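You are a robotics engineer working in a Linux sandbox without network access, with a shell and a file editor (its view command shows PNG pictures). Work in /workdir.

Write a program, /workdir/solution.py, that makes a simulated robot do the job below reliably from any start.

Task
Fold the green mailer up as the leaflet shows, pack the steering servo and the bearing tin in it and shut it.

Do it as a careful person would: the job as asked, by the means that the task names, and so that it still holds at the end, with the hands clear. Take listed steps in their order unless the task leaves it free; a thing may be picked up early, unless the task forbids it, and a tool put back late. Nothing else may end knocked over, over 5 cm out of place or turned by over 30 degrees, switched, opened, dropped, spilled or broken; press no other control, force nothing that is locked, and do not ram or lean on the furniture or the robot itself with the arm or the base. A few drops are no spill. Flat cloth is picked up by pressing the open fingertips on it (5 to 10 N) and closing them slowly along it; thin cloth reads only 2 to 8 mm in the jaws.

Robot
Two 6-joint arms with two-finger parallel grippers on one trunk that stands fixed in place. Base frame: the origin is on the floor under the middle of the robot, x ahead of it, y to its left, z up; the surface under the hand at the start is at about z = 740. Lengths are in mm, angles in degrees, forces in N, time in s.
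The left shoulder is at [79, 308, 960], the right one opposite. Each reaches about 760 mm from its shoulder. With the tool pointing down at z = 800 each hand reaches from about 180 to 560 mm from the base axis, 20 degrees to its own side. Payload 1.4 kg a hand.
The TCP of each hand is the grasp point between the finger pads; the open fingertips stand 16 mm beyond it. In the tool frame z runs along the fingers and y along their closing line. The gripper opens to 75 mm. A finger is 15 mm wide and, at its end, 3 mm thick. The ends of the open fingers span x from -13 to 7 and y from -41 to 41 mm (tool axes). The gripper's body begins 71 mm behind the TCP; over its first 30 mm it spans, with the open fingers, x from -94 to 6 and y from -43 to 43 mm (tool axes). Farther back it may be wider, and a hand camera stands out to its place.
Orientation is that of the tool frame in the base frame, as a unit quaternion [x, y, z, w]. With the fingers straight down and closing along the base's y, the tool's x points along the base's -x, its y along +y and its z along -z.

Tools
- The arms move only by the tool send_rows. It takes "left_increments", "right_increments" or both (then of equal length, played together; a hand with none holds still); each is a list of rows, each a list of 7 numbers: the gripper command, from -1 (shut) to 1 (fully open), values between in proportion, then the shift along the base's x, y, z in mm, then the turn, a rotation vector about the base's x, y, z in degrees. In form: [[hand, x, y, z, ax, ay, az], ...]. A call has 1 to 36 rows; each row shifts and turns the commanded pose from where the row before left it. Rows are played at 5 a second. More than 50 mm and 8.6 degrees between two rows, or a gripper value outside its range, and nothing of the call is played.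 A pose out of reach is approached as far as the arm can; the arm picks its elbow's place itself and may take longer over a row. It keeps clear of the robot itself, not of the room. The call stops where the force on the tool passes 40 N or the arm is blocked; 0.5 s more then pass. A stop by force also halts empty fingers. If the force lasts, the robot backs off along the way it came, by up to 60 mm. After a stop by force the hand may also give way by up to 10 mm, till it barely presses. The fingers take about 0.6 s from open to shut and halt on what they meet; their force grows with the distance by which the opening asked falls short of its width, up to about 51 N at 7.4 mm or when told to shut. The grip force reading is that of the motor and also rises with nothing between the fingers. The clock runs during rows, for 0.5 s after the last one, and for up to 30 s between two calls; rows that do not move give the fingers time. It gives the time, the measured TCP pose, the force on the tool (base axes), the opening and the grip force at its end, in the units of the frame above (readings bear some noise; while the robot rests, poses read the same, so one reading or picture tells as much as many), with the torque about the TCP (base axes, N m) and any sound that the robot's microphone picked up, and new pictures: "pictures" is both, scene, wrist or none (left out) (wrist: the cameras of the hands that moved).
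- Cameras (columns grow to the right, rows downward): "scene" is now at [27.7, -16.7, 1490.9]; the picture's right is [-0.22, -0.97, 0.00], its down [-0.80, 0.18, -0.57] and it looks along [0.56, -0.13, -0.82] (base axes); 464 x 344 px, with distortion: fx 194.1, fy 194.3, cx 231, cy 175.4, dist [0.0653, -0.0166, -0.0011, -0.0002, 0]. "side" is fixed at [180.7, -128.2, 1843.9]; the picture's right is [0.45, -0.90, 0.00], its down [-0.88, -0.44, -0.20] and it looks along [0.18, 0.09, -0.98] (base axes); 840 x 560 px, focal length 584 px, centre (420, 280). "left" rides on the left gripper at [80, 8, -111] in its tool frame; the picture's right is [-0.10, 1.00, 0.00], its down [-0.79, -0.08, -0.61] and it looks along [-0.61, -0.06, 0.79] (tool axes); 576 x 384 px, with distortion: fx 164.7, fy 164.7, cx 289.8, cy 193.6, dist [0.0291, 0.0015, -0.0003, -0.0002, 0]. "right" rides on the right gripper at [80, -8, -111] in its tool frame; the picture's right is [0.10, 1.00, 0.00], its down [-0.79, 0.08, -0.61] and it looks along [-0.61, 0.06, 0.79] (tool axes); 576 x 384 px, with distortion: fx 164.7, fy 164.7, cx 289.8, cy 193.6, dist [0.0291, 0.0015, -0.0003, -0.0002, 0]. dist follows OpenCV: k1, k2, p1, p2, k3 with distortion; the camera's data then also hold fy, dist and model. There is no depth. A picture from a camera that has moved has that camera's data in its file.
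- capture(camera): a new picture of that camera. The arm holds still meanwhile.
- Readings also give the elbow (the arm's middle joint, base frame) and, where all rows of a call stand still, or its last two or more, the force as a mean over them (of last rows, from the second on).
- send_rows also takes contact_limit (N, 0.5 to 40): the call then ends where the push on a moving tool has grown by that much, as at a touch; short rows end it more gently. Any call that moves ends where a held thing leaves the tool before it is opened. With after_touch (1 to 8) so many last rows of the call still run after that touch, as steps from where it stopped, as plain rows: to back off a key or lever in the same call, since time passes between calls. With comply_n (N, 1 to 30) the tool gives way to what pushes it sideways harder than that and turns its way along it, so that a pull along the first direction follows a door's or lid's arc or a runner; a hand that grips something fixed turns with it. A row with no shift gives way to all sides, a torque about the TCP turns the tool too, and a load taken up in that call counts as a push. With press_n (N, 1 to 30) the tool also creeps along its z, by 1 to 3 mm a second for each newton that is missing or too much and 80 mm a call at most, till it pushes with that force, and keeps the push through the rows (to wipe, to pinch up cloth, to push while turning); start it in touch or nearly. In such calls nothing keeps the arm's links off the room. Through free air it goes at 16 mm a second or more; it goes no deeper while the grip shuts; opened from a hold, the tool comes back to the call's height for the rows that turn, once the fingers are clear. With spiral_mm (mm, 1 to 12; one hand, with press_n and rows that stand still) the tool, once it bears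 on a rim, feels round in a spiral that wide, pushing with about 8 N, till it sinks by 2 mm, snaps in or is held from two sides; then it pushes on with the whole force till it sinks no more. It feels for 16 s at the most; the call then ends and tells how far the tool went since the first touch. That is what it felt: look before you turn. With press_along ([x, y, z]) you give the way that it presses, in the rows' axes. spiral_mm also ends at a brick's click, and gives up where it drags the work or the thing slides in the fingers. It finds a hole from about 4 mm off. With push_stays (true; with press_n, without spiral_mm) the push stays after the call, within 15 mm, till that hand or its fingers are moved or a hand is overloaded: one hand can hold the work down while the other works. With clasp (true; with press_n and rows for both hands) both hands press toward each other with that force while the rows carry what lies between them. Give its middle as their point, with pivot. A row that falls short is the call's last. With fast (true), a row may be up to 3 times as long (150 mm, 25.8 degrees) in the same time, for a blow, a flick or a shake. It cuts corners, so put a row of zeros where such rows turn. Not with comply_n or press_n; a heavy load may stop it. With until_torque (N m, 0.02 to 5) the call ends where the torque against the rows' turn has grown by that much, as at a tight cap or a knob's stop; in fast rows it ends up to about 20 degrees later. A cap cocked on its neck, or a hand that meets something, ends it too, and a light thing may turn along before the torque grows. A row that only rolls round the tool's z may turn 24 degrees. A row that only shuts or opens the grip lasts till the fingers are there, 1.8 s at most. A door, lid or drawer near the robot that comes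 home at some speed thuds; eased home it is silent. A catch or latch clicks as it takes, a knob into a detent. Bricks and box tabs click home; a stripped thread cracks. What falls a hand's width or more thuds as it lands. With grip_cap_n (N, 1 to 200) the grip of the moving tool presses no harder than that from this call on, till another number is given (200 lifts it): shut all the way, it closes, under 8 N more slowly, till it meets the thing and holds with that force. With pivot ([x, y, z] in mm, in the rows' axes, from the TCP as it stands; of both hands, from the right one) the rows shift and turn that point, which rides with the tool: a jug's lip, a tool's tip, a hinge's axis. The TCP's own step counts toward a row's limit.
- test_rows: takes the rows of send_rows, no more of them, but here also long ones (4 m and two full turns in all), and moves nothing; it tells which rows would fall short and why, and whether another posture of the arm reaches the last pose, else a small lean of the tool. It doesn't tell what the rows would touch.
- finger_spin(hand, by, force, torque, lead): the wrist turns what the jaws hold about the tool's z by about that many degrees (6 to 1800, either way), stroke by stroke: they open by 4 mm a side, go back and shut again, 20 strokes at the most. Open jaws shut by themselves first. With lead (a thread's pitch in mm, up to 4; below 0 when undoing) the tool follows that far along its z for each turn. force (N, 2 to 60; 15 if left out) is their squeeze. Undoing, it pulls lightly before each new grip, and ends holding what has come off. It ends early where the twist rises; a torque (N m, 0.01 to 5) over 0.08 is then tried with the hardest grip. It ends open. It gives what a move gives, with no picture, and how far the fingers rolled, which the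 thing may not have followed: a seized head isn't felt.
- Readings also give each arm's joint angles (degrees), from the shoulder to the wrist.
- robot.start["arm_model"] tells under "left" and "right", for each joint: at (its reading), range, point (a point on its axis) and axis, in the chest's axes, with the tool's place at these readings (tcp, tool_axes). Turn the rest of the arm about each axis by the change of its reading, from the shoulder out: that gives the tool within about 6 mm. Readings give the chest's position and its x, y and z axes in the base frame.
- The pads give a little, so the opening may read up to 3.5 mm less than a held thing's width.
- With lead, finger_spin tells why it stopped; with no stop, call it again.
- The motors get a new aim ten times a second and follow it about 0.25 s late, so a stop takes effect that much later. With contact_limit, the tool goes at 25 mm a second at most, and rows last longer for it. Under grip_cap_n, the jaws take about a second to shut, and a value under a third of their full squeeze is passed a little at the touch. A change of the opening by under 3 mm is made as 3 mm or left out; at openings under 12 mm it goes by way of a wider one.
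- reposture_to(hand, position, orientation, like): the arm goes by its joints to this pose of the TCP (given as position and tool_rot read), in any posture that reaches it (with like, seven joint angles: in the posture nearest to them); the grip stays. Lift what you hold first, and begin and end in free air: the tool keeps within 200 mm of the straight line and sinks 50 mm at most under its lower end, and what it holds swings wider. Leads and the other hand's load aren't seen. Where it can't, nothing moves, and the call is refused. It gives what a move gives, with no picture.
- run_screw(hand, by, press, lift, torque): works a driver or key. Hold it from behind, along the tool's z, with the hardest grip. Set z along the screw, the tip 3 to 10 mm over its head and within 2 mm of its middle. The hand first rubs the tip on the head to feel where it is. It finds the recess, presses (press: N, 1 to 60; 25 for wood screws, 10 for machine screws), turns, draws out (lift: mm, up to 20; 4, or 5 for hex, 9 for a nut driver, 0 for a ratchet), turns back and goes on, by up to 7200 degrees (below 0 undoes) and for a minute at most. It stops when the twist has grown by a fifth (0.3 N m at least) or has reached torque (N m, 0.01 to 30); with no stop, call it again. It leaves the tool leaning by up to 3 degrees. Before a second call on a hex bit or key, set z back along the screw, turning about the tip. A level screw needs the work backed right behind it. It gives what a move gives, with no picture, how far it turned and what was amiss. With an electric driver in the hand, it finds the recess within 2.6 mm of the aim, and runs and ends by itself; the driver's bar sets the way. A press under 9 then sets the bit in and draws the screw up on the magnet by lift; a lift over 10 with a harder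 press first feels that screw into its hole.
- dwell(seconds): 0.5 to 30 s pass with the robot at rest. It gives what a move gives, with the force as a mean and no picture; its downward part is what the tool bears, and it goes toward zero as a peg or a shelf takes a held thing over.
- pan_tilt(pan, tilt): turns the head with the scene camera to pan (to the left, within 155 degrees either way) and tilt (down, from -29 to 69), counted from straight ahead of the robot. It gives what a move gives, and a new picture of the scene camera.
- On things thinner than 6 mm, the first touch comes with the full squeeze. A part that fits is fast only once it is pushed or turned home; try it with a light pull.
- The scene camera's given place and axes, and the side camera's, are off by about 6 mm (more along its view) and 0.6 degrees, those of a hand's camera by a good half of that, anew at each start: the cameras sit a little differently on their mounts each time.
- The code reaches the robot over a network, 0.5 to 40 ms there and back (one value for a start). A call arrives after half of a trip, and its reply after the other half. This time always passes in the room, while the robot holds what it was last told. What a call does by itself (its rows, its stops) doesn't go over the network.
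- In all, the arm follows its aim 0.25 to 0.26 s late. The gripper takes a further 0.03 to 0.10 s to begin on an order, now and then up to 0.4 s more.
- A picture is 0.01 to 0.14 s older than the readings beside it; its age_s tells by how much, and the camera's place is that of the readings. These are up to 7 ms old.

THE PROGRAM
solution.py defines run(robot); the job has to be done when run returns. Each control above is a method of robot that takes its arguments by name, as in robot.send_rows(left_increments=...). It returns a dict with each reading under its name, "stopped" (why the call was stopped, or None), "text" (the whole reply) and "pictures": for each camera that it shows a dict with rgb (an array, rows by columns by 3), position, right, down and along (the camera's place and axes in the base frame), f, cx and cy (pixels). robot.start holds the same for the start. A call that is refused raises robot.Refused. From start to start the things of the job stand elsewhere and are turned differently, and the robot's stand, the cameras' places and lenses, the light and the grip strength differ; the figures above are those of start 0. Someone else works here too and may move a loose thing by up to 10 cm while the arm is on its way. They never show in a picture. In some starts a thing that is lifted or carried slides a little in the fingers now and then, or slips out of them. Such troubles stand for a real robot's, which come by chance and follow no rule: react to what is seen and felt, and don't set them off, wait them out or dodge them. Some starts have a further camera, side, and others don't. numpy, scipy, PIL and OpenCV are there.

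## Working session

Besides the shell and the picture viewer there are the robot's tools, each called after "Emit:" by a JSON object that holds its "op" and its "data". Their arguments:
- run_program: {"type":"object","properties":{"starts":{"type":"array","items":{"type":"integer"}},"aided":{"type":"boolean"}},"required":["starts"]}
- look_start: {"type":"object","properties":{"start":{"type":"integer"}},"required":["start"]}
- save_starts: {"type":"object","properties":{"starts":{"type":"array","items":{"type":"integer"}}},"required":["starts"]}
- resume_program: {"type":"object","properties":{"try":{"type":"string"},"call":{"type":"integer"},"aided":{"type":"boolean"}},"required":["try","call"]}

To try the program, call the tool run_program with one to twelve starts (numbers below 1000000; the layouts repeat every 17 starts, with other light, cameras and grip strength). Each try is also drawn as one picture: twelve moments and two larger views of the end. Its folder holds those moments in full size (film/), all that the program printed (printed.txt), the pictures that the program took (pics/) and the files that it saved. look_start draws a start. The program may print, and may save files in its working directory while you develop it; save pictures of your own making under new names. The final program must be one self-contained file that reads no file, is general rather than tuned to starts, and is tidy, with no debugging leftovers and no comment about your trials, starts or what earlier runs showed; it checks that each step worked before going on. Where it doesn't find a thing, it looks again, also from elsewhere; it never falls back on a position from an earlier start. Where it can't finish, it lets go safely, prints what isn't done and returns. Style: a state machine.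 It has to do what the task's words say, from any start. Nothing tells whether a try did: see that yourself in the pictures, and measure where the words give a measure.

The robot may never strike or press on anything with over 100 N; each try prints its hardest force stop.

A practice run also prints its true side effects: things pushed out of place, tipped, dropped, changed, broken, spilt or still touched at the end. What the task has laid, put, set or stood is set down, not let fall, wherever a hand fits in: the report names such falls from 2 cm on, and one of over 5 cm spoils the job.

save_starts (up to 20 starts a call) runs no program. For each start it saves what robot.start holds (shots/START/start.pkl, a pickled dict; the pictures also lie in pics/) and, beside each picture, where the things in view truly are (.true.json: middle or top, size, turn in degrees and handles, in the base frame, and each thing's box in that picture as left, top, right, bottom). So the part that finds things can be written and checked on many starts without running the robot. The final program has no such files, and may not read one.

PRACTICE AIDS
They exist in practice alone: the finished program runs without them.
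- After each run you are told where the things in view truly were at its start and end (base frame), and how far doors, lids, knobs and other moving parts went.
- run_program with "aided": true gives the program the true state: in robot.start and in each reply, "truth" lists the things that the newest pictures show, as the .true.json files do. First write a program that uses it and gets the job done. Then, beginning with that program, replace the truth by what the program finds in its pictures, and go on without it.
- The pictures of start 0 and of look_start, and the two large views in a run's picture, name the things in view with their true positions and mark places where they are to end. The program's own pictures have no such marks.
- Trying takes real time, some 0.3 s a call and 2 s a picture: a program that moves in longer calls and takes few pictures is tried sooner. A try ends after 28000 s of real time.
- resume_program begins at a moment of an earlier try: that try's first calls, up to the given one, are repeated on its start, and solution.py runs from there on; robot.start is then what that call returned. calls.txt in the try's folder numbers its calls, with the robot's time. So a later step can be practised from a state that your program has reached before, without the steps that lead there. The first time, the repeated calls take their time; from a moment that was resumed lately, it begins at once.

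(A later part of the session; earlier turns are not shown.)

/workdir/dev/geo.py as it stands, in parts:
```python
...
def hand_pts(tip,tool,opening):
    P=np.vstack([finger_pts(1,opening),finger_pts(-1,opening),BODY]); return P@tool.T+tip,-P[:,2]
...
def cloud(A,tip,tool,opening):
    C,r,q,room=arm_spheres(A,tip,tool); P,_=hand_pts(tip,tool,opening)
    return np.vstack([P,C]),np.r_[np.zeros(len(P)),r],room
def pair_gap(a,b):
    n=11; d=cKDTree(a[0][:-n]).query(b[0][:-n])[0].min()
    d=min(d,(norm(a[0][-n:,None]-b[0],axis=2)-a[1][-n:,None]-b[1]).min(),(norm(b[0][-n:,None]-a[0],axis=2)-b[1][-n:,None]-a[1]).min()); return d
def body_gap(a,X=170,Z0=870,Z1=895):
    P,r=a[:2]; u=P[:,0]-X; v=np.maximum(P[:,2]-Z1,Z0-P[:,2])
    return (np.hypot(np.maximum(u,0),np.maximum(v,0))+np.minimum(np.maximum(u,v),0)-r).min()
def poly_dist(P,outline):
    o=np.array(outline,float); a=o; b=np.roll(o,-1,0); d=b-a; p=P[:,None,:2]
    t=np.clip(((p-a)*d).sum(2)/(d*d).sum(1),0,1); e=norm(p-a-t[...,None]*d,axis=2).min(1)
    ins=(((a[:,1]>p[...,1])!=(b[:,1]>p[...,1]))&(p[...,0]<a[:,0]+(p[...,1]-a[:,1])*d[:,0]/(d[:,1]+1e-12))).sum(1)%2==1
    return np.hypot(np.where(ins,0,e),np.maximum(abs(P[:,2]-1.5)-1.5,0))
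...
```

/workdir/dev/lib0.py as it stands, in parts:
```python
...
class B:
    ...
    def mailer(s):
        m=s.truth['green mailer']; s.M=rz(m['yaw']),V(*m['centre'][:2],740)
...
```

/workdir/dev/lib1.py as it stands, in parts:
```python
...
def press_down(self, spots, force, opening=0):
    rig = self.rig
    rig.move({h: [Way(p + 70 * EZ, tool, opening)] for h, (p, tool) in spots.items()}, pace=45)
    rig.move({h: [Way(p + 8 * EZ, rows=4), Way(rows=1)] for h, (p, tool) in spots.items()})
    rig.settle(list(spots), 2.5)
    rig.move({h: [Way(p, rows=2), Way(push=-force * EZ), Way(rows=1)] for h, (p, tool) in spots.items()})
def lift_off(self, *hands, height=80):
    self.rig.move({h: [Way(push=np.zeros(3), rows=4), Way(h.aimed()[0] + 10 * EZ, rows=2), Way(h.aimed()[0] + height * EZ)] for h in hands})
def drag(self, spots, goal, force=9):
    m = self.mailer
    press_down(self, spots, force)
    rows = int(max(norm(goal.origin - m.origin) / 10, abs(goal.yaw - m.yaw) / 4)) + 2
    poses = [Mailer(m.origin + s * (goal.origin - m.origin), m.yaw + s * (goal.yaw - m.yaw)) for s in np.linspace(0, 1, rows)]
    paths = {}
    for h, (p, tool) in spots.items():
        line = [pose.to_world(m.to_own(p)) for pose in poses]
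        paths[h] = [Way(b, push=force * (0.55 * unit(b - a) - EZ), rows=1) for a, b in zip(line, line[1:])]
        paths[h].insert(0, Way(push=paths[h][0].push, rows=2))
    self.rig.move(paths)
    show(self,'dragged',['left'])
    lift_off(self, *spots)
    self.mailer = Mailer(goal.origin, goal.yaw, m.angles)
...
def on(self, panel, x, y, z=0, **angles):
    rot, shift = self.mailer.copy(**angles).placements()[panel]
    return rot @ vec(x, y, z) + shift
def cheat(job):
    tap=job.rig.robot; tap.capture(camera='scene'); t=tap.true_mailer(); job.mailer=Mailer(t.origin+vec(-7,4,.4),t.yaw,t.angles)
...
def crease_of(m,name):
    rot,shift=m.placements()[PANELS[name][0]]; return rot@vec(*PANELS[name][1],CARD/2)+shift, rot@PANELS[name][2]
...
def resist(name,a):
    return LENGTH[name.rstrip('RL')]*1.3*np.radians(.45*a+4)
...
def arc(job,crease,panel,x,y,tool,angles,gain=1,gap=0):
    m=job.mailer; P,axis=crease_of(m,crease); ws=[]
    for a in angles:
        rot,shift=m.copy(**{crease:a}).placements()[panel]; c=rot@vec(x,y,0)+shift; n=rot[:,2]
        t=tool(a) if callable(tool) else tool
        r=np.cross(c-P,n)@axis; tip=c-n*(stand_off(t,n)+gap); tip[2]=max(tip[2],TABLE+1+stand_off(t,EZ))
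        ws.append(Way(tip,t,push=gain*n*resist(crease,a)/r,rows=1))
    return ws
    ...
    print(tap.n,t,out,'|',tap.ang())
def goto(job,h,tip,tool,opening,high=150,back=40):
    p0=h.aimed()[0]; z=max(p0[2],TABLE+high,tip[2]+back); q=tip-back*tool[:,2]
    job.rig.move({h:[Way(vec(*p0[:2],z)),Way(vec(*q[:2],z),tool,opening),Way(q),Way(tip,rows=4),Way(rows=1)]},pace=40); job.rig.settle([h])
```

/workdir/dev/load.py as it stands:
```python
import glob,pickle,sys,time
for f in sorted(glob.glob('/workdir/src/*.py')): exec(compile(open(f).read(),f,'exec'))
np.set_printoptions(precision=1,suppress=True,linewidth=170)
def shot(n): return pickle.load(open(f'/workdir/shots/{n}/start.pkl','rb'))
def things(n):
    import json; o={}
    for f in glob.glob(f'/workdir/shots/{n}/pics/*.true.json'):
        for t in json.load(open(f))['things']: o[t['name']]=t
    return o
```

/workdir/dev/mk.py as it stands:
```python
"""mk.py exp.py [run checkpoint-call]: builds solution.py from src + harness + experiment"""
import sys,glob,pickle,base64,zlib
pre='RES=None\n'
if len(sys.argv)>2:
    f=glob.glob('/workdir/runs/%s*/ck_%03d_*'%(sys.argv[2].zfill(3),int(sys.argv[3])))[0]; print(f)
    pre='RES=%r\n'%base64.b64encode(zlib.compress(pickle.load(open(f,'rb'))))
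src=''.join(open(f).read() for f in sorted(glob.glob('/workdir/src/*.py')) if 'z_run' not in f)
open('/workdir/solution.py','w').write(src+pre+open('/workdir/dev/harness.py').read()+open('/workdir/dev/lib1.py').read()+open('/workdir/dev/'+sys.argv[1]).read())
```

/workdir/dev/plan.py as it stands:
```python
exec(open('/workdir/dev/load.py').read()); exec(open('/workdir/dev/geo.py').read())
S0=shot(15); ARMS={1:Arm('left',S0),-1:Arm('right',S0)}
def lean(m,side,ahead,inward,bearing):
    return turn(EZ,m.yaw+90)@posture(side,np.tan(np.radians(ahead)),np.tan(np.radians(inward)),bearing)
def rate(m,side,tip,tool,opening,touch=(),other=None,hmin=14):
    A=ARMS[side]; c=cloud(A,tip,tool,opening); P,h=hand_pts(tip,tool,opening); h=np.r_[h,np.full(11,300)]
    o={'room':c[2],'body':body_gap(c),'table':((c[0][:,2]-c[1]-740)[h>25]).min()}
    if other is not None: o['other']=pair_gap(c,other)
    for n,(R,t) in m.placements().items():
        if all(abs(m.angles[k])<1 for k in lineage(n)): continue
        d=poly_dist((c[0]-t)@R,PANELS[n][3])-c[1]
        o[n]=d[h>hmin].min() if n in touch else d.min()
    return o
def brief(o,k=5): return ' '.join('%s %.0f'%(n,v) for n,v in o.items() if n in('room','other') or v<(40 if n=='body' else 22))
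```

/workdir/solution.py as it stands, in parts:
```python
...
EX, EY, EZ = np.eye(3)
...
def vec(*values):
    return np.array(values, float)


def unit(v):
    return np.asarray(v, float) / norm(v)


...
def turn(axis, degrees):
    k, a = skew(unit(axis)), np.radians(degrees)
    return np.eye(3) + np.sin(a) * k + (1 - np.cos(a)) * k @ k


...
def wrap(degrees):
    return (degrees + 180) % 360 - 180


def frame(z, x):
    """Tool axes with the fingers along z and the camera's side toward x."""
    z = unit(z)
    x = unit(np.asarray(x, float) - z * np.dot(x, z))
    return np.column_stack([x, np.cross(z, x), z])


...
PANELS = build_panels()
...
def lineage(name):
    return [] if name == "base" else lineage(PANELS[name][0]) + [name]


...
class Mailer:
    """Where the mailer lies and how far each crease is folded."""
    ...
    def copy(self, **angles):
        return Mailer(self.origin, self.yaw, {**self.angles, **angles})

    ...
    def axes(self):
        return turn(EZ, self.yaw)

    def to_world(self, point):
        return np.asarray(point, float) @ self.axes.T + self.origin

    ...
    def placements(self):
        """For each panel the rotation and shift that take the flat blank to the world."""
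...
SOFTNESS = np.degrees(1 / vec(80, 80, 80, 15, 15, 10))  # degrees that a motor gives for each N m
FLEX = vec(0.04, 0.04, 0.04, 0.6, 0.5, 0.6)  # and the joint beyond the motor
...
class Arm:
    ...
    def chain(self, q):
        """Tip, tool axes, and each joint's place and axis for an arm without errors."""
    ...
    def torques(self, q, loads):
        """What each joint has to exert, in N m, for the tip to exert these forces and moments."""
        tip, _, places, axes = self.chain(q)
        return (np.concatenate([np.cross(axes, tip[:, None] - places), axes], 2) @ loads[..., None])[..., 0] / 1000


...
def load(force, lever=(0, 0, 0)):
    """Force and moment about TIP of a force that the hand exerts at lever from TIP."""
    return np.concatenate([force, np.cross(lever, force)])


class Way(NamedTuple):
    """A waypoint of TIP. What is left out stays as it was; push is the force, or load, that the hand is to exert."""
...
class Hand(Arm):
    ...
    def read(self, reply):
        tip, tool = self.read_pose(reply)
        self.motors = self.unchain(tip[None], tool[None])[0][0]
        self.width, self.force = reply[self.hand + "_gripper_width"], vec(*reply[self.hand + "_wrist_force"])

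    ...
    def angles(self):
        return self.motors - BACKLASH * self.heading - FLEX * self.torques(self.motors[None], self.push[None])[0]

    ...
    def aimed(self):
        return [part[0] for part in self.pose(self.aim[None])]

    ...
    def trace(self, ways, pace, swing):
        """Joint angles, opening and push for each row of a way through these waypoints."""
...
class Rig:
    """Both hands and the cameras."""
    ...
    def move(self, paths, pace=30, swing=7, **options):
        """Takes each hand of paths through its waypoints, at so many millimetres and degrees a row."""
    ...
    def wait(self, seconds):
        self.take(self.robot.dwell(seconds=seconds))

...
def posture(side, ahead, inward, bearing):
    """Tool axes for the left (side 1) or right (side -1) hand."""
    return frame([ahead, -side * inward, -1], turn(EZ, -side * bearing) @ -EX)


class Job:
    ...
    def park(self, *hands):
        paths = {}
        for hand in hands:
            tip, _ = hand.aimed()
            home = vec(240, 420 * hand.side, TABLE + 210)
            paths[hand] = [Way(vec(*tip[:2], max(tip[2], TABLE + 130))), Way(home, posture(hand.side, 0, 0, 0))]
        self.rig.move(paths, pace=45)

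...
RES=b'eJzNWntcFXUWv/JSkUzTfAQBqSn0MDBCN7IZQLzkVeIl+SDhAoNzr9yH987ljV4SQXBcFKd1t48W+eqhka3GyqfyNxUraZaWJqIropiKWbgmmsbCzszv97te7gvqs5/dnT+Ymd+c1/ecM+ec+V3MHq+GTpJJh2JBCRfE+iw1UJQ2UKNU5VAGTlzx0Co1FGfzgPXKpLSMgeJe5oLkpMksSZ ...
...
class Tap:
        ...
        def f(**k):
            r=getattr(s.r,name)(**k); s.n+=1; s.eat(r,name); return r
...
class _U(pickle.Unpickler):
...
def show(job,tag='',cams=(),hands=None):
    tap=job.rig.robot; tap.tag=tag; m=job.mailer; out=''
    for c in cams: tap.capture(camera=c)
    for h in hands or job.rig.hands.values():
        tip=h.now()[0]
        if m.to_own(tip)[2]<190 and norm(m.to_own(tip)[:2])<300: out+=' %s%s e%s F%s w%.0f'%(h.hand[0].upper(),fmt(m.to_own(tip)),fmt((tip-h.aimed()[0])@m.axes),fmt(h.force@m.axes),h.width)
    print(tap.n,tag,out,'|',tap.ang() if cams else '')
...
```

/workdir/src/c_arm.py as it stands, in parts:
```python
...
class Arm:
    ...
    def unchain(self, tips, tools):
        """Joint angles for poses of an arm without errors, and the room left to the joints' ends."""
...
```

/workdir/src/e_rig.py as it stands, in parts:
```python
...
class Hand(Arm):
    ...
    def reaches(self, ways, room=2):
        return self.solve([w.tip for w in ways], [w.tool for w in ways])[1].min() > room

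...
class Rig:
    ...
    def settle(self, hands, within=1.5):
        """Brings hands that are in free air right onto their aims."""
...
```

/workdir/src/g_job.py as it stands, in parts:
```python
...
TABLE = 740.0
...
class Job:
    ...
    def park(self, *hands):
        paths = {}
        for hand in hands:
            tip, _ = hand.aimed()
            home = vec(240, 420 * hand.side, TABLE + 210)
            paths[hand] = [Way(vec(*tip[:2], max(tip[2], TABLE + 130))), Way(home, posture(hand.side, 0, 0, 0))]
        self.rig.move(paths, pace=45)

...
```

```bash
cd /workdir
cat > dev/dry.py <<'E'
"""dry.py [-v]: runs solution.py's experiment without the robot, printing tight clearances for each move"""
import sys,io,traceback
exec(compile(open('/workdir/solution.py').read(),'solution.py','exec')); exec(open('/workdir/dev/geo.py').read())
DRY=True
class Fake:
    n=0; truth={}; log=[{}]
    def __getattr__(s,k): return lambda **a: {}
def where():
    st=[f for f in traceback.extract_stack() if f.filename=='solution.py']; return '>'.join(f.name for f in st[1:][-3:])+':%d'%st[-1].lineno
def dry_move(self,paths,pace=30,swing=7,**o):
    tr={};ms=None
    for h,ways in paths.items():
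        tr[h]=h.trace(ways,pace,swing)
        if any(id(w) in EXPECT for w in ways):
            ms=[];cur=JOB.mailer
            for i,w in enumerate(ways):
                cur=EXPECT.get(id(w),(0,cur))[1]; ms+=[cur]*(len(h.trace(ways[:i+1],pace,swing)[0])-len(ms))
    n=max(len(t[0]) for t in tr.values()); worst={}
    def note(k,v,i):
        if v<worst.get(k,(1e9,))[0]: worst[k]=(v,i)
    for i in range(n):
        m=JOB.mailer if ms is None else ms[min(i,len(ms)-1)]; cl={}
        for h in self.hands.values():
            q,op,pu=[a[min(i,len(a)-1)] for a in tr[h]] if h in tr else (h.aim,h.opening,h.push)
            tip,tool=[a[0] for a in h.pose(q[None])]
            qc=q+(SOFTNESS+FLEX)*h.torques(q[None],pu[None])[0]; tc,Rc=[a[0] for a in h.chain(qc[None])[:2]]
            cl[h]=cloud(h,tc,Rc,op); s=h.hand[0].upper()
            if h in tr:
                rm=np.minimum(qc-h.limits[:,0],h.limits[:,1]-qc); note(s+'.J%d'%(rm.argmin()+1),rm.min(),i); note(s+'.body',body_gap(cl[h]),i)
            c=cloud(h,tip,tool,op); hh=np.r_[hand_pts(tip,tool,op)[1],np.full(11,300)]
            note(s+'.table',((c[0][:,2]-c[1]-740)[hh>25]).min(),i)
            for nm,(R_,t) in m.placements().items():
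                if all(abs(m.angles[k])<1 for k in lineage(nm)): continue
                d=poly_dist((c[0]-t)@R_,PANELS[nm][3])-c[1]; note(s+'.'+nm,d[hh>25].min(),i); note(s+'.tip-'+nm,d[hh<=25].min(),i)
        note('pair',pair_gap(*cl.values()),i)
    for h,t in tr.items(): h.aim,h.opening,h.push=t[0][-1],t[1][-1],t[2][-1]; h.motors=h.aim+FLEX*h.torques(h.aim[None],h.push[None])[0]; h.heading=np.zeros(6)
    lim=lambda k: 45 if k=='pair' else 25 if 'body' in k else 5 if '.J' in k else (3 if '-v' in sys.argv else -1) if 'tip' in k else 8
    bad=['%s %.0f@%d'%(k,v,i) for k,(v,i) in worst.items() if v<lim(k)]
    if bad: print('  ',where(),'n%d'%n,'; '.join(bad))
Rig.move=dry_move; Rig.settle=Rig.wait=lambda *a,**k:None
checkpoint=cheat=refit=show=lambda *a,**k:None
def rep(job,t,*h):
    if '-q' not in sys.argv: print(t)
import types; mod=types.ModuleType('sol'); sys.modules['sol']=mod
_,_,JOB=_U(io.BytesIO(zlib.decompress(base64.b64decode(RES)))).load(); JOB.rig.robot=Fake()
for h in JOB.rig.hands.values(): h.push=np.pad(h.push,(0,6-len(h.push)))
try: experiment(JOB)
except Trouble as e: print('TROUBLE',e,[ (f.name,f.lineno) for f in traceback.extract_tb(e.__traceback__)][1:-2])
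E
python3 - <<'E'
p='/workdir/dev/lib1.py'; s=open(p).read()
s=s.replace("ws.append(Way(tip,t,push=gain*n*resist(crease,a)/r,rows=1))","ws.append(expect(Way(tip,t,push=gain*n*resist(crease,a)/r,rows=1),m.copy(**{crease:a})))")
s="DRY=False; EXPECT={}\ndef expect(w,m): EXPECT[id(w)]=(w,m); return w\n"+s
s=s.replace("    show(self,'dragged',['left'])\n","")
open(p,'w').write(s)
p='/workdir/dev/mk.py'; s=open(p).read()
s=s.replace("open('/workdir/dev/lib1.py').read()+","open('/workdir/dev/lib1.py').read()+open('/workdir/dev/steps.py').read()+")
open(p,'w').write(s)
E
cat dev/x9.py | head -14
cat > dev/steps.py <<'E'
def roles(job):
    "hand on the lid's side, hand on the front wall's side"
    return (job.left,job.right) if job.mailer.axes[1,1]>0 else (job.right,job.left)
def tilt(h,ahead,inward,bearing): return posture(h.side,np.tan(np.radians(ahead)),np.tan(np.radians(inward)),bearing)
def lay_out(job,goal):
    L,R=job.left,job.right
    for k in range(7):
        m=job.mailer; dy=wrap(goal.yaw-m.yaw); d=goal.origin-m.origin
        if abs(dy)<5 and norm(d[:2])<15: break
        dy=np.clip(dy*1.25,-45,45); g=Mailer(m.origin+d*1.2*vec(1,1,0),m.yaw+dy,m.angles)
        spots={h:(m.origin+turn(EZ,-dy/2)@vec(0,h.side*100,3),posture(h.side,0,.45,75)) for h in(L,R)}
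        drag(job,spots,g,12); rep(job,'drag'); cheat(job)
        if DRY: job.mailer=Mailer(m.origin+d*vec(1,1,0),m.yaw+dy/1.25)
def pinch_up(job,h,top=50):
    rig=job.rig; m=job.mailer; X=40*np.sign(m.axes[0,0]); d=7; H=14; D=22; axis=-m.axes[:,0]
    def pose(a,gap=0):
        A=m.to_world([X,-54+np.interp(a,[12,25],[d,1]),3]); B=on(job,'front',X,-113-gap,0,front=a); z=np.cross(axis,unit(B-A)); z*=-np.sign(z[2])
        return (A+B)/2,frame(z,-X*m.axes[:,0]),(A-B)/2
    p,tool,la=pose(0,75-59-d)
    goto(job,h,p+8*EZ,tool,75)
    rig.move({h:[Way(p,rows=2),Way(push=load(-D*EZ,.6*la)),Way(rows=1)]})
    p,tool,la=pose(0); ws=[Way(p,tool,0,rows=1),Way(rows=4)]
    for a in np.arange(3,top+1,3):
        p,tool,la=pose(a); f=np.interp(a,[0,17,25,35],[0,6,5,2.5]); n=turn(axis,a)@EZ
        ws.append(Way(p,tool,push=load(-(D+f)*EZ,la)+load(f*n,-la),rows=1))
    rig.move({h:ws},grip_cap_n=H); rep(job,'pinched',h)
    rig.move({h:[Way(opening=75,push=np.zeros(3),rows=4),Way(p+60*EZ)]},grip_cap_n=200); m.angles['front']=.5*(top-8); rep(job,'off',h)
def fold_front(job):
    rig=job.rig; A,B=roles(job); m=job.mailer; X=40*np.sign(m.axes[0,0])
    press_down(job,{A:(m.to_world([0,40,3]),tilt(A,10,35,30))},15)
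    tool=tilt(B,0,40,0)
    goto(job,B,m.to_world([X,-125,6]),tool,0,high=100)
    rig.move({B:[Way(m.to_world([X,-98,4]),rows=4),Way(rows=1)]}); rep(job,'under',B)
    for As in (np.arange(15,91,5),np.arange(95,149,4.1)):
        rig.move({B:arc(job,'front','front',X,-100,tool,As)+[Way(rows=2)]}); m.angles['front']=As[-1]; rep(job,'a%.0f'%As[-1],B)
    rig.wait(20); rep(job,'held',B)
    rig.move({B:arc(job,'front','front',X,-100,tool,np.arange(140,59,-8),gain=0)+[Way(m.to_world([X,-110,90]))]}); m.angles['front']=87; rep(job,'off',B)
    lift_off(job,A)
def grip_front(job,h,x,depth=18,ahead=0,cap=25):
    rig=job.rig; m=job.mailer; rot,_=m.placements()['front']
    along=m.axes[:,0]*np.sign(m.axes[:,0]@(m.origin-vec(79,308*h.side,0)))
    tool=frame(rot[:,1]*np.cos(np.radians(ahead))+along*np.sin(np.radians(ahead)),-along)
    p=on(job,'front',x,-113+depth,1.5)
    goto(job,h,p-(depth+12)*tool[:,2],tool,40,back=25)
    rig.move({h:[Way(p,rows=4),Way(opening=0,rows=2),Way(rows=4)]},grip_cap_n=cap); rep(job,'grip',h)
    return p,tool
def crack_back(job,top=55):
    rig=job.rig; A,B=roles(job); m=job.mailer; X=35*np.sign(m.axes[0,0])
    press_down(job,{A:(m.to_world([0,80,3]),tilt(A,10,45,30))},20)
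    p,tool=grip_front(job,B,-X,ahead=15)
    P,axis=crease_of(m,'back')
    def way(a,f):
        rot=turn(-axis,a); q=P+rot@(p-P); t=turn(-axis,.3*a)@tool
        return Way(q,t,push=f*unit(np.cross(-axis,q-P)),rows=1)
    rig.move({B:[way(a,np.interp(a,[0,18,30],[0,3.5,1.5])) for a in np.arange(3,top+1,3)]+[Way(rows=2)]}); rep(job,'lifted',B,A)
    rig.wait(8)
    rig.move({B:[way(a,0) for a in np.linspace(top,20,8)]})
    rig.move({A:[Way(push=np.zeros(3),rows=4),Way(A.aimed()[0]+m.axes@vec(0,30,130),rows=8)]})
    rig.move({B:[way(a,0) for a in np.linspace(20,0,6)]+[Way(push=-2*EZ,rows=2)]}); m.angles['back']=20; rep(job,'down',B)
def fold_back(job):
    rig=job.rig; A,B=roles(job); m=job.mailer; X=0
    tool=tilt(A,0,45,0)
    a0=m.angles['back']
    goto(job,A,m.to_world([X,285,25]),tool,0,high=160)
    rig.move({A:[Way(on(job,'tuck',X,245,-10,back=a0-3),rows=5)]}); rep(job,'under',A)
E
cat > dev/x14.py <<'E'
def experiment(job):
    cheat(job); lay_out(job,Mailer([355,-40,740],0)); checkpoint(job,'poseA'); A,B=roles(job); job.park(B)
    pinch_up(job,A); cheat(job); fold_front(job); cheat(job); checkpoint(job,'front')
    crack_back(job); checkpoint(job,'back')
E
python3 dev/mk.py x14.py 12 40; time python3 dev/dry.py
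```

```text
def experiment(job):
    rig=job.rig; L,R=job.left,job.right; tap=rig.robot
    z=job.mailer.origin[2]
    for N in (12,12):
        m=job.mailer; goal=Mailer([335,0,z],-45)
        drag(job,{h:(m.origin+vec(0,0,0)+turn(EZ,(m.yaw-goal.yaw)/2)@vec(0,100*h.side,3),posture(h.side,0,.45,80)) for h in (L,R)},goal,N)
        cheat(job); refit(job,[L,R])
    job.park(R); checkpoint(job,'pose1')
    e=vec(65,-113,0); H=10
    for crease,hy,top in(('back',80,60),('front',35,85)):
        m=job.mailer; ahead=m.axes[:,1]
        press_down(job,{L:(m.to_world([35,hy,3]),lean(job,L,-35,25,70))},20); show(job,'hold',['left'])
        def pose(a,tilt,out=0):
            if crease=='front': rot,shift=m.copy(front=a).placements()['front']
/workdir/runs/012_start15/ck_040_cal.pkl
drag
drag
TROUBLE the left hand can't reach [375. -82. 890.] [('experiment', 865), ('pinch_up', 817), ('goto', 797)]
real	0m1.720s
user	0m1.813s
sys	0m0.056s
```

```bash
cd /workdir; cat > tmp/reach.py <<'E'
exec(open('/workdir/dev/plan.py').read())
A=ARMS[1]
for ah,inw,be in [(0,0,0),(0,45,0),(0,60,0),(0,0,-45),(0,0,45),(0,0,90),(30,0,0),(-15,30,0),(0,-20,0)]:
  t=posture(1,np.tan(np.radians(ah)),np.tan(np.radians(inw)),be)
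  for z in (750,880):
    out=[]
    for y in (300,150,0,-100):
        xs=np.arange(200,700,10); q,r=A.unchain(np.array([vec(x,y,z) for x in xs]),np.array([t]*len(xs))); ok=xs[r>4]
        out.append('y%d:%s'%(y,'%d-%d'%(ok.min(),ok.max()) if len(ok) else '-'))
    print((ah,inw,be),z,' '.join(out))
print(A.limits)
E
python3 tmp/reach.py
```

```text
(0, 0, 0) 750 y300:200-550 y150:200-530 y0:200-460 y-100:200-370
(0, 0, 0) 880 y300:200-500 y150:200-480 y0:200-400 y-100:200-300
(0, 45, 0) 750 y300:200-510 y150:200-550 y0:200-540 y-100:200-510
(0, 45, 0) 880 y300:200-460 y150:200-540 y0:200-530 y-100:200-500
(0, 60, 0) 750 y300:200-460 y150:200-550 y0:200-560 y-100:200-540
(0, 60, 0) 880 y300:200-360 y150:200-540 y0:200-560 y-100:200-540
(0, 0, -45) 750 y300:200-560 y150:200-550 y0:200-490 y-100:200-410
(0, 0, -45) 880 y300:200-520 y150:200-500 y0:200-440 y-100:200-350
(0, 0, 45) 750 y300:200-560 y150:200-530 y0:200-450 y-100:200-340
(0, 0, 45) 880 y300:200-520 y150:200-480 y0:200-390 y-100:200-260
(0, 0, 90) 750 y300:200-590 y150:200-550 y0:200-470 y-100:200-360
(0, 0, 90) 880 y300:200-550 y150:200-510 y0:200-410 y-100:200-270
(30, 0, 0) 750 y300:270-680 y150:200-660 y0:200-590 y-100:200-510
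(30, 0, 0) 880 y300:200-660 y150:200-630 y0:200-560 y-100:200-470
(-15, 30, 0) 750 y300:200-460 y150:200-490 y0:200-460 y-100:200-420
(-15, 30, 0) 880 y300:200-390 y150:200-440 y0:200-440 y-100:200-390
(0, -20, 0) 750 y300:200-540 y150:200-490 y0:200-370 y-100:-
(0, -20, 0) 880 y300:200-500 y150:200-420 y0:200-210 y-100:-
[[-148.  173.]
 [ -88.  118.]
 [   2.  175.]
 [ -88.   88.]
 [   2.  178.]
 [-118.  118.]]
```

```bash
cd /workdir; python3 - <<'E'
p='/workdir/dev/lib1.py'; s=open(p).read()
s=s[:s.index("def goto(")]+'''def eased(h,tip,tool):
    out=unit((tip-h.points[0])*vec(1,1,0))
    for a in range(0,45,4):
        t=turn(np.cross(out,EZ),a)@tool
        if h.reaches([Way(tip,t)],7): return Way(tip,t)
    return Way(tip,tool)
def goto(job,h,tip,tool,opening,high=100,back=40):
    p0,t0=h.aimed(); q=tip-back*tool[:,2]; z=max(TABLE+high,q[2])
    job.rig.move({h:[eased(h,vec(*p0[:2],max(z,p0[2])),t0),eased(h,vec(*q[:2],z),tool)._replace(opening=opening),Way(q,tool),Way(tip,rows=4),Way(rows=1)]},pace=40); job.rig.settle([h])
'''
s=s.replace("rig.move({h: [Way(p + 70 * EZ, tool, opening)] for h, (p, tool) in spots.items()}, pace=45)","rig.move({h: [eased(h,vec(*h.aimed()[0][:2],max(h.aimed()[0][2],p[2]+85)),h.aimed()[1]),eased(h,p + 85 * EZ, tool)._replace(opening=opening)] for h, (p, tool) in spots.items()}, pace=45)").replace("[Way(p + 8 * EZ, rows=4), Way(rows=1)]","[Way(p + 8 * EZ, tool, rows=5), Way(rows=1)]")
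open(p,'w').write(s)
p='/workdir/dev/steps.py'; s=open(p).read()
s=s.replace("X=40*np.sign(m.axes[0,0]); d=7","X=-35*np.sign(m.axes[0,0]); d=7").replace("frame(z,-X*m.axes[:,0])","frame(z,X*m.axes[:,0])").replace("goto(job,h,p+8*EZ,tool,75)","goto(job,h,p+8*EZ,tool,75,high=50)")
open(p,'w').write(s)
p='/workdir/src/g_job.py'; s=open(p).read()
s=s.replace("paths[hand] = [Way(vec(*tip[:2], max(tip[2], TABLE + 130))), Way(home","paths[hand] = [Way(vec(*tip[:2], max(tip[2], TABLE + 80))), Way(home")
open(p,'w').write(s)
E
sed -i 's/\[355,-40,740\]/[355,0,740]/' dev/x14.py; python3 dev/mk.py x14.py 12 40; python3 dev/dry.py
```

```text
/workdir/runs/012_start15/ck_040_cal.pkl
drag
drag
pinched
off
under
a90
a148
held
off
   crack_back>grip_front>goto:803 n13 R.body 0@10
   crack_back>grip_front:848 n10 R.body -2@2
grip
   crack_back:858 n20 R.body 0@0; pair 35@17
lifted
   crack_back:860 n8 R.body 9@7; pair 34@0
   crack_back:862 n8 R.body -4@7
down
```

```bash
cd /workdir; sed -i 's/grip_front(job,B,-X,ahead=15)/grip_front(job,B,X,ahead=0)/; s/m.to_world(\[0,80,3\]),tilt(A,10,45,30)/m.to_world([0,85,3]),tilt(A,0,50,10)/' dev/steps.py; python3 dev/mk.py x14.py 12 40; python3 dev/dry.py -q
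```

```text
/workdir/runs/012_start15/ck_040_cal.pkl
TROUBLE the right hand can't reach [390.  22. 855.] [('experiment', 872), ('crack_back', 858)]
```

Emit:
{"op": "resume_program", "data": {"try": "012_start15", "call": 40, "aided": true}}

```text
start 15: the program ran to its end; ended at 244 s after 112 calls; force stops 0; side effects: px mailer back is still touched; picture: runs/028_start15/film.png
truly, at the start (base frame, mm): green mailer middle [364.0, -44.0, 741.0], turned -73.0 degrees; steering servo middle [481.0, 223.0, 750.0], turned -75.0 degrees; green mailer inside top [367.0, -43.0, 743.0], turned -73.0 degrees; bearing tin middle [467.0, -410.0, 748.0], turned -74.0 degrees; green mailer left outer wall middle [328.0, 71.0, 741.0], turned to -0.0 degrees (shut 90.0, open 0.0); green mailer left wall top middle [318.0, 102.0, 741.0], turned to 0.0 degrees (shut 90.0, open 0.0); green mailer left inner wall middle [308.0, 133.0, 741.0], turned to 0.0 degrees (shut 90.0, open 0.0); green mailer left back ear middle [409.0, 86.0, 741.0], turned to 0.0 degrees (shut 90.0, open 0.0); green mailer left front ear middle [252.0, 37.0, 741.0], turned to -0.0 degrees (shut 90.0, open 0.0); green mailer back wall middle [443.0, -19.0, 741.0], turned to -0.0 degrees (shut 90.0, open 0.0); green mailer front wall middle [284.0, -69.0, 741.0], turned to 0.0 degrees (shut 90.0, open 0.0); green mailer left lid wing middle [492.0, 102.0, 741.0], turned to 0.0 degrees (shut 90.0, open 0.0); green mailer lid middle [521.0, 5.0, 741.0], turned to -0.0 degrees (shut 90.0, open 0.0); green mailer right outer wall middle [400.0, -159.0, 741.0], turned to -0.0 degrees (shut 90.0, open 0.0); green mailer right back ear middle [475.0, -126.0, 741.0], turned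 to 0.0 degrees (shut 90.0, open 0.0); green mailer right front ear middle [318.0, -175.0, 741.0], turned to -0.0 degrees (shut 90.0, open 0.0)
truly, at the end (base frame, mm): green mailer middle [377.0, 7.0, 758.0], turned 2.0 degrees; steering servo middle [430.0, 289.0, 750.0], turned 175.0 degrees; green mailer inside top [377.0, 12.0, 758.0], turned 2.0 degrees; bearing tin middle [467.0, -410.0, 748.0], turned -74.0 degrees; green mailer back wall middle [374.0, 89.0, 742.0], turned to 17.4 degrees (shut 90.0, open 0.0); green mailer front wall middle [379.0, -38.0, 803.0], turned to 83.2 degrees (shut 90.0, open 0.0); green mailer lid middle [371.0, 170.0, 742.0], turned to 0.5 degrees (shut 90.0, open 0.0); green mailer left back ear middle [263.0, 83.0, 742.0], turned to 0.4 degrees (shut 90.0, open 0.0); green mailer right back ear middle [485.0, 91.0, 742.0], turned to 0.8 degrees (shut 90.0, open 0.0); green mailer right front ear middle [490.0, -35.0, 802.0], turned to -0.7 degrees (shut 90.0, open 0.0); green mailer left lid wing middle [270.0, 167.0, 742.0], turned to 0.3 degrees (shut 90.0, open 0.0); green mailer right lid wing middle [472.0, 175.0, 742.0], turned to 0.6 degrees (shut 90.0, open 0.0); green mailer left front ear middle [268.0, -43.0, 802.0], turned to -0.7 degrees (shut 90.0, open 0.0); green mailer tuck flap middle [368.0, 248.0, 742.0], turned to 0.0 degrees (shut 90.0, open 0.0); green mailer right outer wall middle [498.0, 13.0, 759.0], turned to 1.8 degrees (shut 90.0, open 0.0); green mailer left outer wall middle [257.0, 3.0, 759.0], turned to 1.7 degrees (shut 90.0, open 0.0)
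truly, parts that move: green mailer left outer wall turns from 90 (shut) to 0 (open) degrees: -0 at the start, -0 to 1.8 on the way, 1.7 at the end; green mailer left wall top turns from 90 (shut) to 0 (open) degrees: 0 at the start, 0 to 0 on the way, 0 at the end; green mailer left inner wall turns from 90 (shut) to 0 (open) degrees: 0 at the start, 0 to 0 on the way, -0 at the end; green mailer left back ear turns from 90 (shut) to 0 (open) degrees: 0 at the start, 0 to 0.4 on the way, 0.4 at the end; green mailer left front ear turns from 90 (shut) to 0 (open) degrees: -0 at the start, -9 to 1.3 on the way, -0.7 at the end; green mailer back wall turns from 90 (shut) to 0 (open) degrees: -0 at the start, -0 to 51.7 on the way, 17.4 at the end; green mailer front wall turns from 90 (shut) to 0 (open) degrees: 0 at the start, -0.1 to 139.2 on the way, 83.2 at the end; green mailer left lid wing turns from 90 (shut) to 0 (open) degrees: 0 at the start, 0 to 0.3 on the way, 0.3 at the end
49 drag  |  M(361,-4,742) -43 t0
58 drag  |  M(355,-4,742) -23 t0
68 drag  | Rbackear=1 M(356,-2,742) -13 t0
76 drag  | Lfrontear=1 Rbackear=1 M(359,-4,742) -8 t0
85 drag  | Lfrontear=1 Rbackear=1 M(359,-4,742) -7 t0
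93 drag  | Lfrontear=1 Rbackear=1 M(356,-5,742) -6 t0
102 drag  | Lfrontear=1 Rbackear=1 M(357,-4,742) -6 t0
113 pinched  L(-37,-67,16) e(-2,6,-7) r(0,-0,-0) F(1,-3,18) w31 | Lfrontear=1 front=10 Rbackear=1 M(357,-4,742) -6 t0
115 off  L(-29,-82,95) e(6,-8,11) r(-3,-1,-0) F(-1,-0,-0) w75 | Lfrontear=1 front=10 Rbackear=1 M(357,-4,742) -6 t0
125 under  R(38,-110,-0) e(-1,-12,-4) r(-2,1,-1) F(-5,-7,4) w0 | Lfrontear=1 front=4 Rbackear=1 M(357,-4,741) -6 t0
127 a90  R(41,-66,44) e(1,-7,-4) r(-3,-0,-1) F(-2,-6,0) w0 | Lfrontear=1 front=73 Rbackear=1 M(358,-3,742) -5 t0
129 a148  R(39,-21,27) e(-1,-5,0) r(-1,1,-0) F(-3,-8,8) w0 | Lfrontear=-4 front=137 Rbackear=1 Rfrontear=-4 M(358,-3,741) -5 t0
131 held  R(39,-20,26) e(-1,-4,-1) r(-1,1,-0) F(-2,-6,6) w0 | Lfrontear=-9 front=139 Rbackear=1 Rfrontear=-9 M(359,-2,741) -5 t0
133 off  R(48,-108,92) e(9,2,2) r(1,-2,-0) F(-1,-0,-1) w0 | front=83 Rbackear=1 M(359,-2,741) -5 t0
147 grip  R(38,-58,43) e(3,2,1) r(0,-1,0) F(1,-1,4) w3 | front=83 Rbackear=1 M(358,-2,741) -5 t0
150 lifted  R(54,39,115) e(19,19,-2) r(3,-5,5) F(-1,-3,3) w12 L(6,90,5) e(6,5,2) r(-2,-0,1) F(-1,4,21) w0 | Louter=2 back=49 front=87 Router=2 Rbackear=1 M(377,25,783) 2 t49
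Traceback (most recent call last):
  File "solution.py", line 733, in run
    experiment(job)
    ~~~~~~~~~~^^^^^
  File "solution.py", line 872, in experiment
    crack_back(job); checkpoint(job,'back')
    ~~~~~~~~~~^^^^^
  File "solution.py", line 860, in crack_back
    rig.move({B:[way(a,0) for a in np.linspace(top,20,8)]})
    ~~~~~~~~^^^^^^^^^^^^^^^^^^^^^^^^^^^^^^^^^^^^^^^^^^^^^^^
  File "solution.py", line 568, in move
    self.take(self.robot.send_rows(**parts, **options))
    ~~~~~~~~~^^^^^^^^^^^^^^^^^^^^^^^^^^^^^^^^^^^^^^^^^^
  File "solution.py", line 555, in take
    raise Trouble(reply["stopped"] or short[0])
<run_path>.Trouble: stopped in row 5 (right hand): the held thing left the tool; the commanded pose is now the measured one
```

```bash
cd /workdir
ls runs/028_start15/ck*; cat > dev/x15.py <<'E'
def experiment(job):
    rig=job.rig; cheat(job); h,B=roles(job); job.park(B); m=job.mailer; X=-35; axis=-m.axes[:,0]; tap=rig.robot
    def pose(a,d,gap=0,drop=3):
        A=m.to_world([X,-54+d,drop]); B=on(job,'front',X,-113-gap,0,front=a); z=np.cross(axis,unit(B-A)); z*=-np.sign(z[2])
        return (A+B)/2,frame(z,X*m.axes[:,0]),(A-B)/2
    for d,D,drop in((9,22,3),(9,12,3),(3,15,2)):
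        p,tool,la=pose(0,d,75-59-d,drop)
        goto(job,h,p+8*EZ,tool,75,high=20,back=10)
        rig.move({h:[Way(p,rows=2),Way(push=load(-D*EZ,.7*la)),Way(rows=1)]}); out=[]
        p,tool,la=pose(0,d,0,drop)
        for H in (8,12,16,20,25,30):
            rig.move({h:[Way(p,tool,0,rows=1),Way(rows=5)]},grip_cap_n=H)
            if not DRY: r=tap.log[-1]['r']; out.append('%d:w%.1f g%.0f'%(H,h.width,r[h.hand+'_grasp_force']))
            if h.width<45: break
        print(d,D,out); rep(job,'',h)
        rig.move({h:[Way(opening=75,push=np.zeros(3),rows=4),Way(p+20*EZ)]},grip_cap_n=200); cheat(job); m=job.mailer
E
python3 dev/mk.py x15.py 28 103 2>&1 | tail -1;  python3 dev/dry.py -q
```

```text
runs/028_start15/ck_103_poseA.pkl
runs/028_start15/ck_135_front.pkl
/workdir/runs/028_start15/ck_103_poseA.pkl
9 22 []
9 12 []
3 15 []
```

Emit:
{"op": "resume_program", "data": {"try": "028_start15", "call": 103, "aided": true}}

```text
start 15: the program ran to its end; ended at 154 s after 8 calls; force stops 1, the hardest at 40 N; side effects: px mailer is still touched; picture: runs/029_start15/film.png
truly, at the start (base frame, mm): green mailer middle [364.0, -44.0, 741.0], turned -73.0 degrees; steering servo middle [481.0, 223.0, 750.0], turned -75.0 degrees; green mailer inside top [367.0, -43.0, 743.0], turned -73.0 degrees; bearing tin middle [467.0, -410.0, 748.0], turned -74.0 degrees; green mailer left outer wall middle [328.0, 71.0, 741.0], turned to -0.0 degrees (shut 90.0, open 0.0); green mailer left wall top middle [318.0, 102.0, 741.0], turned to 0.0 degrees (shut 90.0, open 0.0); green mailer left inner wall middle [308.0, 133.0, 741.0], turned to 0.0 degrees (shut 90.0, open 0.0); green mailer left back ear middle [409.0, 86.0, 741.0], turned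 to 0.0 degrees (shut 90.0, open 0.0); green mailer left front ear middle [252.0, 37.0, 741.0], turned to -0.0 degrees (shut 90.0, open 0.0); green mailer back wall middle [443.0, -19.0, 741.0], turned to -0.0 degrees (shut 90.0, open 0.0); green mailer front wall middle [284.0, -69.0, 741.0], turned to 0.0 degrees (shut 90.0, open 0.0); green mailer left lid wing middle [492.0, 102.0, 741.0], turned to 0.0 degrees (shut 90.0, open 0.0); green mailer lid middle [521.0, 5.0, 741.0], turned to -0.0 degrees (shut 90.0, open 0.0); green mailer right outer wall middle [400.0, -159.0, 741.0], turned to -0.0 degrees (shut 90.0, open 0.0); green mailer right back ear middle [475.0, -126.0, 741.0], turned to 0.0 degrees (shut 90.0, open 0.0); green mailer right front ear middle [318.0, -175.0, 741.0], turned to -0.0 degrees (shut 90.0, open 0.0)
truly, at the end (base frame, mm): green mailer middle [357.0, -5.0, 741.0], turned -6.0 degrees; steering servo middle [431.0, 280.0, 750.0], turned -169.0 degrees; green mailer inside top [357.0, -1.0, 743.0], turned -6.0 degrees; bearing tin middle [467.0, -410.0, 748.0], turned -74.0 degrees; green mailer front wall middle [348.0, -87.0, 742.0], turned to 0.3 degrees (shut 90.0, open 0.0); green mailer left front ear middle [237.0, -74.0, 742.0], turned to 1.3 degrees (shut 90.0, open 0.0); green mailer left outer wall middle [237.0, 8.0, 742.0], turned to 0.1 degrees (shut 90.0, open 0.0); green mailer left wall top middle [204.0, 12.0, 742.0], turned to 0.0 degrees (shut 90.0, open 0.0); green mailer right front ear middle [458.0, -98.0, 742.0], turned to 0.6 degrees (shut 90.0, open 0.0); green mailer back wall middle [366.0, 79.0, 742.0], turned to -0.0 degrees (shut 90.0, open 0.0); green mailer left inner wall middle [172.0, 15.0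, 742.0], turned to -0.0 degrees (shut 90.0, open 0.0); green mailer right outer wall middle [476.0, -17.0, 742.0], turned to 0.0 degrees (shut 90.0, open 0.0); green mailer left back ear middle [255.0, 89.0, 742.0], turned to 0.2 degrees (shut 90.0, open 0.0); green mailer right wall top middle [509.0, -21.0, 742.0], turned to -0.0 degrees (shut 90.0, open 0.0); green mailer right back ear middle [476.0, 65.0, 742.0], turned to 0.9 degrees (shut 90.0, open 0.0); green mailer right inner wall middle [541.0, -24.0, 742.0], turned to -0.0 degrees (shut 90.0, open 0.0)
truly, parts that move: green mailer left outer wall turns from 90 (shut) to 0 (open) degrees: -0 at the start, -0 to 0.1 on the way, 0.1 at the end; green mailer left wall top turns from 90 (shut) to 0 (open) degrees: 0 at the start, 0 to 0 on the way, 0 at the end; green mailer left inner wall turns from 90 (shut) to 0 (open) degrees: 0 at the start, 0 to 0 on the way, -0 at the end; green mailer left back ear turns from 90 (shut) to 0 (open) degrees: 0 at the start, 0 to 0.2 on the way, 0.2 at the end; green mailer left front ear turns from 90 (shut) to 0 (open) degrees: -0 at the start, -0 to 1.3 on the way, 1.3 at the end; green mailer back wall turns from 90 (shut) to 0 (open) degrees: -0 at the start, -0 to -0 on the way, -0 at the end; green mailer front wall turns from 90 (shut) to 0 (open) degrees: 0 at the start, -0.1 to 0.3 on the way, 0.3 at the end; green mailer left lid wing turns from 90 (shut) to 0 (open) degrees: 0 at the start, 0 to 0.2 on the way, 0.2 at the end
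Traceback (most recent call last):
  File "solution.py", line 733, in run
    experiment(job)
    ~~~~~~~~~~^^^^^
  File "solution.py", line 880, in experiment
    rig.move({h:[Way(p,tool,0,rows=1),Way(rows=5)]},grip_cap_n=H)
    ~~~~~~~~^^^^^^^^^^^^^^^^^^^^^^^^^^^^^^^^^^^^^^^^^^^^^^^^^^^^^
  File "solution.py", line 568, in move
    self.take(self.robot.send_rows(**parts, **options))
    ~~~~~~~~~^^^^^^^^^^^^^^^^^^^^^^^^^^^^^^^^^^^^^^^^^^
  File "solution.py", line 555, in take
    raise Trouble(reply["stopped"] or short[0])
<run_path>.Trouble: stopped in row 2 (left hand): the force on the tool passed its limit at 40 N (the readings are from after the stop); the commanded pose is now the measured one
```

```bash
cd /workdir; cat > dev/lg.py <<'E'
"""lg.py run hand first last"""
import sys,glob,pickle,numpy as np
L=pickle.load(open(glob.glob('/workdir/runs/%03d_*'%int(sys.argv[1]))[0]+'/log.pkl','rb')); h=sys.argv[2]
for l in L:
    r=l['r']
    if int(sys.argv[3])<=l['n']<=int(sys.argv[4]) and h+'_position' in r: print(l['n'],l['name'][:4],r['time'],r[h+'_position'],'F',r[h+'_wrist_force'],'T',r[h+'_wrist_torque'],'w',r[h+'_gripper_width'],'g',r[h+'_grasp_force'],{k:v for k,v in r.items() if 'sound' in k or 'hear' in k},(r['stopped'] or '')[:50])
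E
python3 dev/lg.py 29 left 106 120; python3 dev/lg.py 28 left 108 115; python3 dev/lg.py 26 left 66 86
```

```text
106 send 148.7 [312.1, -81.6, 772.8] F [0.5, -0.7, 1.7] T [0.04, 0.06, -0.05] w 75.0 g 0.0 {} 
107 send 149.4 [312.1, -81.6, 772.7] F [0.6, -0.1, 1.7] T [0.07, 0.05, -0.07] w 75.0 g 0.0 {} 
108 send 150.3 [311.5, -77.0, 769.9] F [-5.0, 4.4, 1.2] T [-0.01, -0.09, -0.06] w 75.0 g 0.2 {} 
109 send 151.3 [314.5, -79.9, 769.2] F [-4.5, 4.7, 1.4] T [0.08, -0.02, 0.05] w 75.0 g 0.0 {} 
110 send 153.4 [313.4, -78.8, 756.8] F [1.8, -3.2, 24.3] T [0.97, -0.11, -0.01] w 74.9 g 0.0 {} 
111 send 154.2 [314.4, -79.5, 760.6] F [0.5, -1.8, 4.0] T [0.16, -0.1, -0.02] w 71.8 g 0.0 {} stopped in row 2 (left hand): the force on the too
108 send 151.2 [311.0, -80.8, 769.0] F [-3.9, 5.0, 1.4] T [-0.08, 0.0, 0.03] w 75.0 g 0.0 {} 
109 send 152.2 [311.1, -84.5, 769.7] F [3.5, -3.6, -0.3] T [0.08, -0.01, -0.05] w 75.0 g 0.0 {} 
110 send 153.1 [308.1, -82.3, 770.5] F [1.9, -2.6, -0.7] T [0.01, -0.07, -0.04] w 75.0 g 0.0 {} 
111 send 155.5 [307.7, -83.4, 757.6] F [2.5, -0.2, 24.9] T [0.2, -0.07, -0.15] w 74.9 g 0.0 {} 
112 send 160.3 [313.6, -49.2, 763.2] F [0.6, -2.8, 17.7] T [0.07, -0.08, 0.11] w 31.4 g 0.1 {} 
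114 send 162.1 [321.6, -68.1, 848.0] F [-0.9, 0.0, -0.4] T [-0.01, -0.06, 0.0] w 75.0 g 0.0 {} 
66 send 94.5 [307.3, -94.2, 771.2] F [1.0, -0.4, 1.5] T [0.01, 0.06, -0.06] w 75.0 g 0.0 {} 
67 send 95.2 [307.6, -94.6, 771.0] F [0.3, -0.4, 1.8] T [0.02, 0.07, -0.04] w 75.0 g 0.2 {} 
68 send 96.2 [310.9, -89.1, 771.8] F [-4.7, 7.0, 0.3] T [-0.04, -0.1, -0.03] w 75.0 g 0.0 {} 
69 send 97.1 [308.9, -92.0, 770.6] F [-4.2, 7.9, 0.3] T [-0.08, 0.01, -0.04] w 75.0 g 0.0 {} 
71 send 99.3 [306.6, -92.1, 757.4] F [2.4, -0.7, 24.6] T [-0.16, 0.2, -0.05] w 74.7 g 0.0 {} 
73 send 100.9 [309.9, -90.5, 757.7] F [-1.5, -2.9, 24.3] T [0.25, -0.23, 0.05] w 66.9 g 14.1 {} 
75 send 102.2 [310.9, -90.2, 761.0] F [0.1, -4.3, 20.1] T [0.58, -0.71, 0.14] w 66.6 g 12.8 {} 
77 send 103.4 [312.9, -88.4, 764.5] F [1.0, -5.0, 20.1] T [0.61, -0.68, 0.06] w 66.2 g 10.9 {} 
79 send 105.2 [314.4, -87.4, 768.6] F [-1.9, -2.4, 17.8] T [0.39, -0.51, 0.09] w 60.2 g 8.9 {} 
81 send 106.4 [315.7, -86.4, 770.3] F [-3.9, -1.2, 21.2] T [0.38, -0.59, -0.03] w 55.0 g 15.5 {} 
83 send 107.7 [318.3, -84.4, 772.7] F [-4.7, -0.2, 21.4] T [0.37, -0.48, 0.02] w 55.0 g 15.5 {} 
85 send 108.8 [322.2, -81.2, 774.7] F [-4.8, -0.7, 20.6] T [0.3, -0.4, 0.01] w 55.0 g 15.0 {} 
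```

```bash
cd /workdir; cat > dev/x15.py <<'E'
def experiment(job):
    rig=job.rig; cheat(job); h,B=roles(job); job.park(B); m=job.mailer; X=-35; axis=-m.axes[:,0]; tap=rig.robot
    def pose(a,d,gap=0,drop=3):
        A=m.to_world([X,-54+d,drop]); B=on(job,'front',X,-113-gap,0,front=a); z=np.cross(axis,unit(B-A)); z*=-np.sign(z[2])
        return (A+B)/2,frame(z,X*m.axes[:,0]),(A-B)/2
    for d,D,drop in((9,20,3),(9,10,3),(-1,15,2)):
      try:
        p,tool,la=pose(0,d,7,drop); w=59+d+7
        goto(job,h,p+8*EZ,tool,w,high=20,back=10)
        rig.move({h:[Way(p,rows=2),Way(push=load(-7*EZ,.3*la)),Way(rows=1)]}); out=[]
        p,tool,la=pose(0,d,0,drop)
        rig.move({h:[Way(p,tool,w-12,rows=4),Way(rows=3)]},grip_cap_n=5); out.append('w%.1f'%h.width)
        rig.move({h:[Way(push=load(-D*EZ,.8*la)),Way(rows=1)]}); out.append('w%.1f F%.0f'%(h.width,h.force[2]))
        for H in (8,11,14,17,20,25,30):
            rig.move({h:[Way(opening=max(30,h.width-10),rows=1),Way(rows=4)]},grip_cap_n=H)
            if not DRY: r=tap.log[-1]['r']; out.append('%d:w%.1f g%.0f'%(H,h.width,r[h.hand+'_grasp_force']))
            if h.width<47: break
      except Trouble as e: print(e)
      print(d,D,out); rep(job,'',h)
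      rig.move({h:[Way(push=np.zeros(3),rows=4),Way(opening=h.width+6,rows=2),Way(p+20*EZ)]},grip_cap_n=200); cheat(job); m=job.mailer
E
python3 dev/mk.py x15.py 28 103 2>&1 | tail -1;  python3 dev/dry.py -q | grep -v '^[-0-9]'
```

```text
/workdir/runs/028_start15/ck_103_poseA.pkl
```

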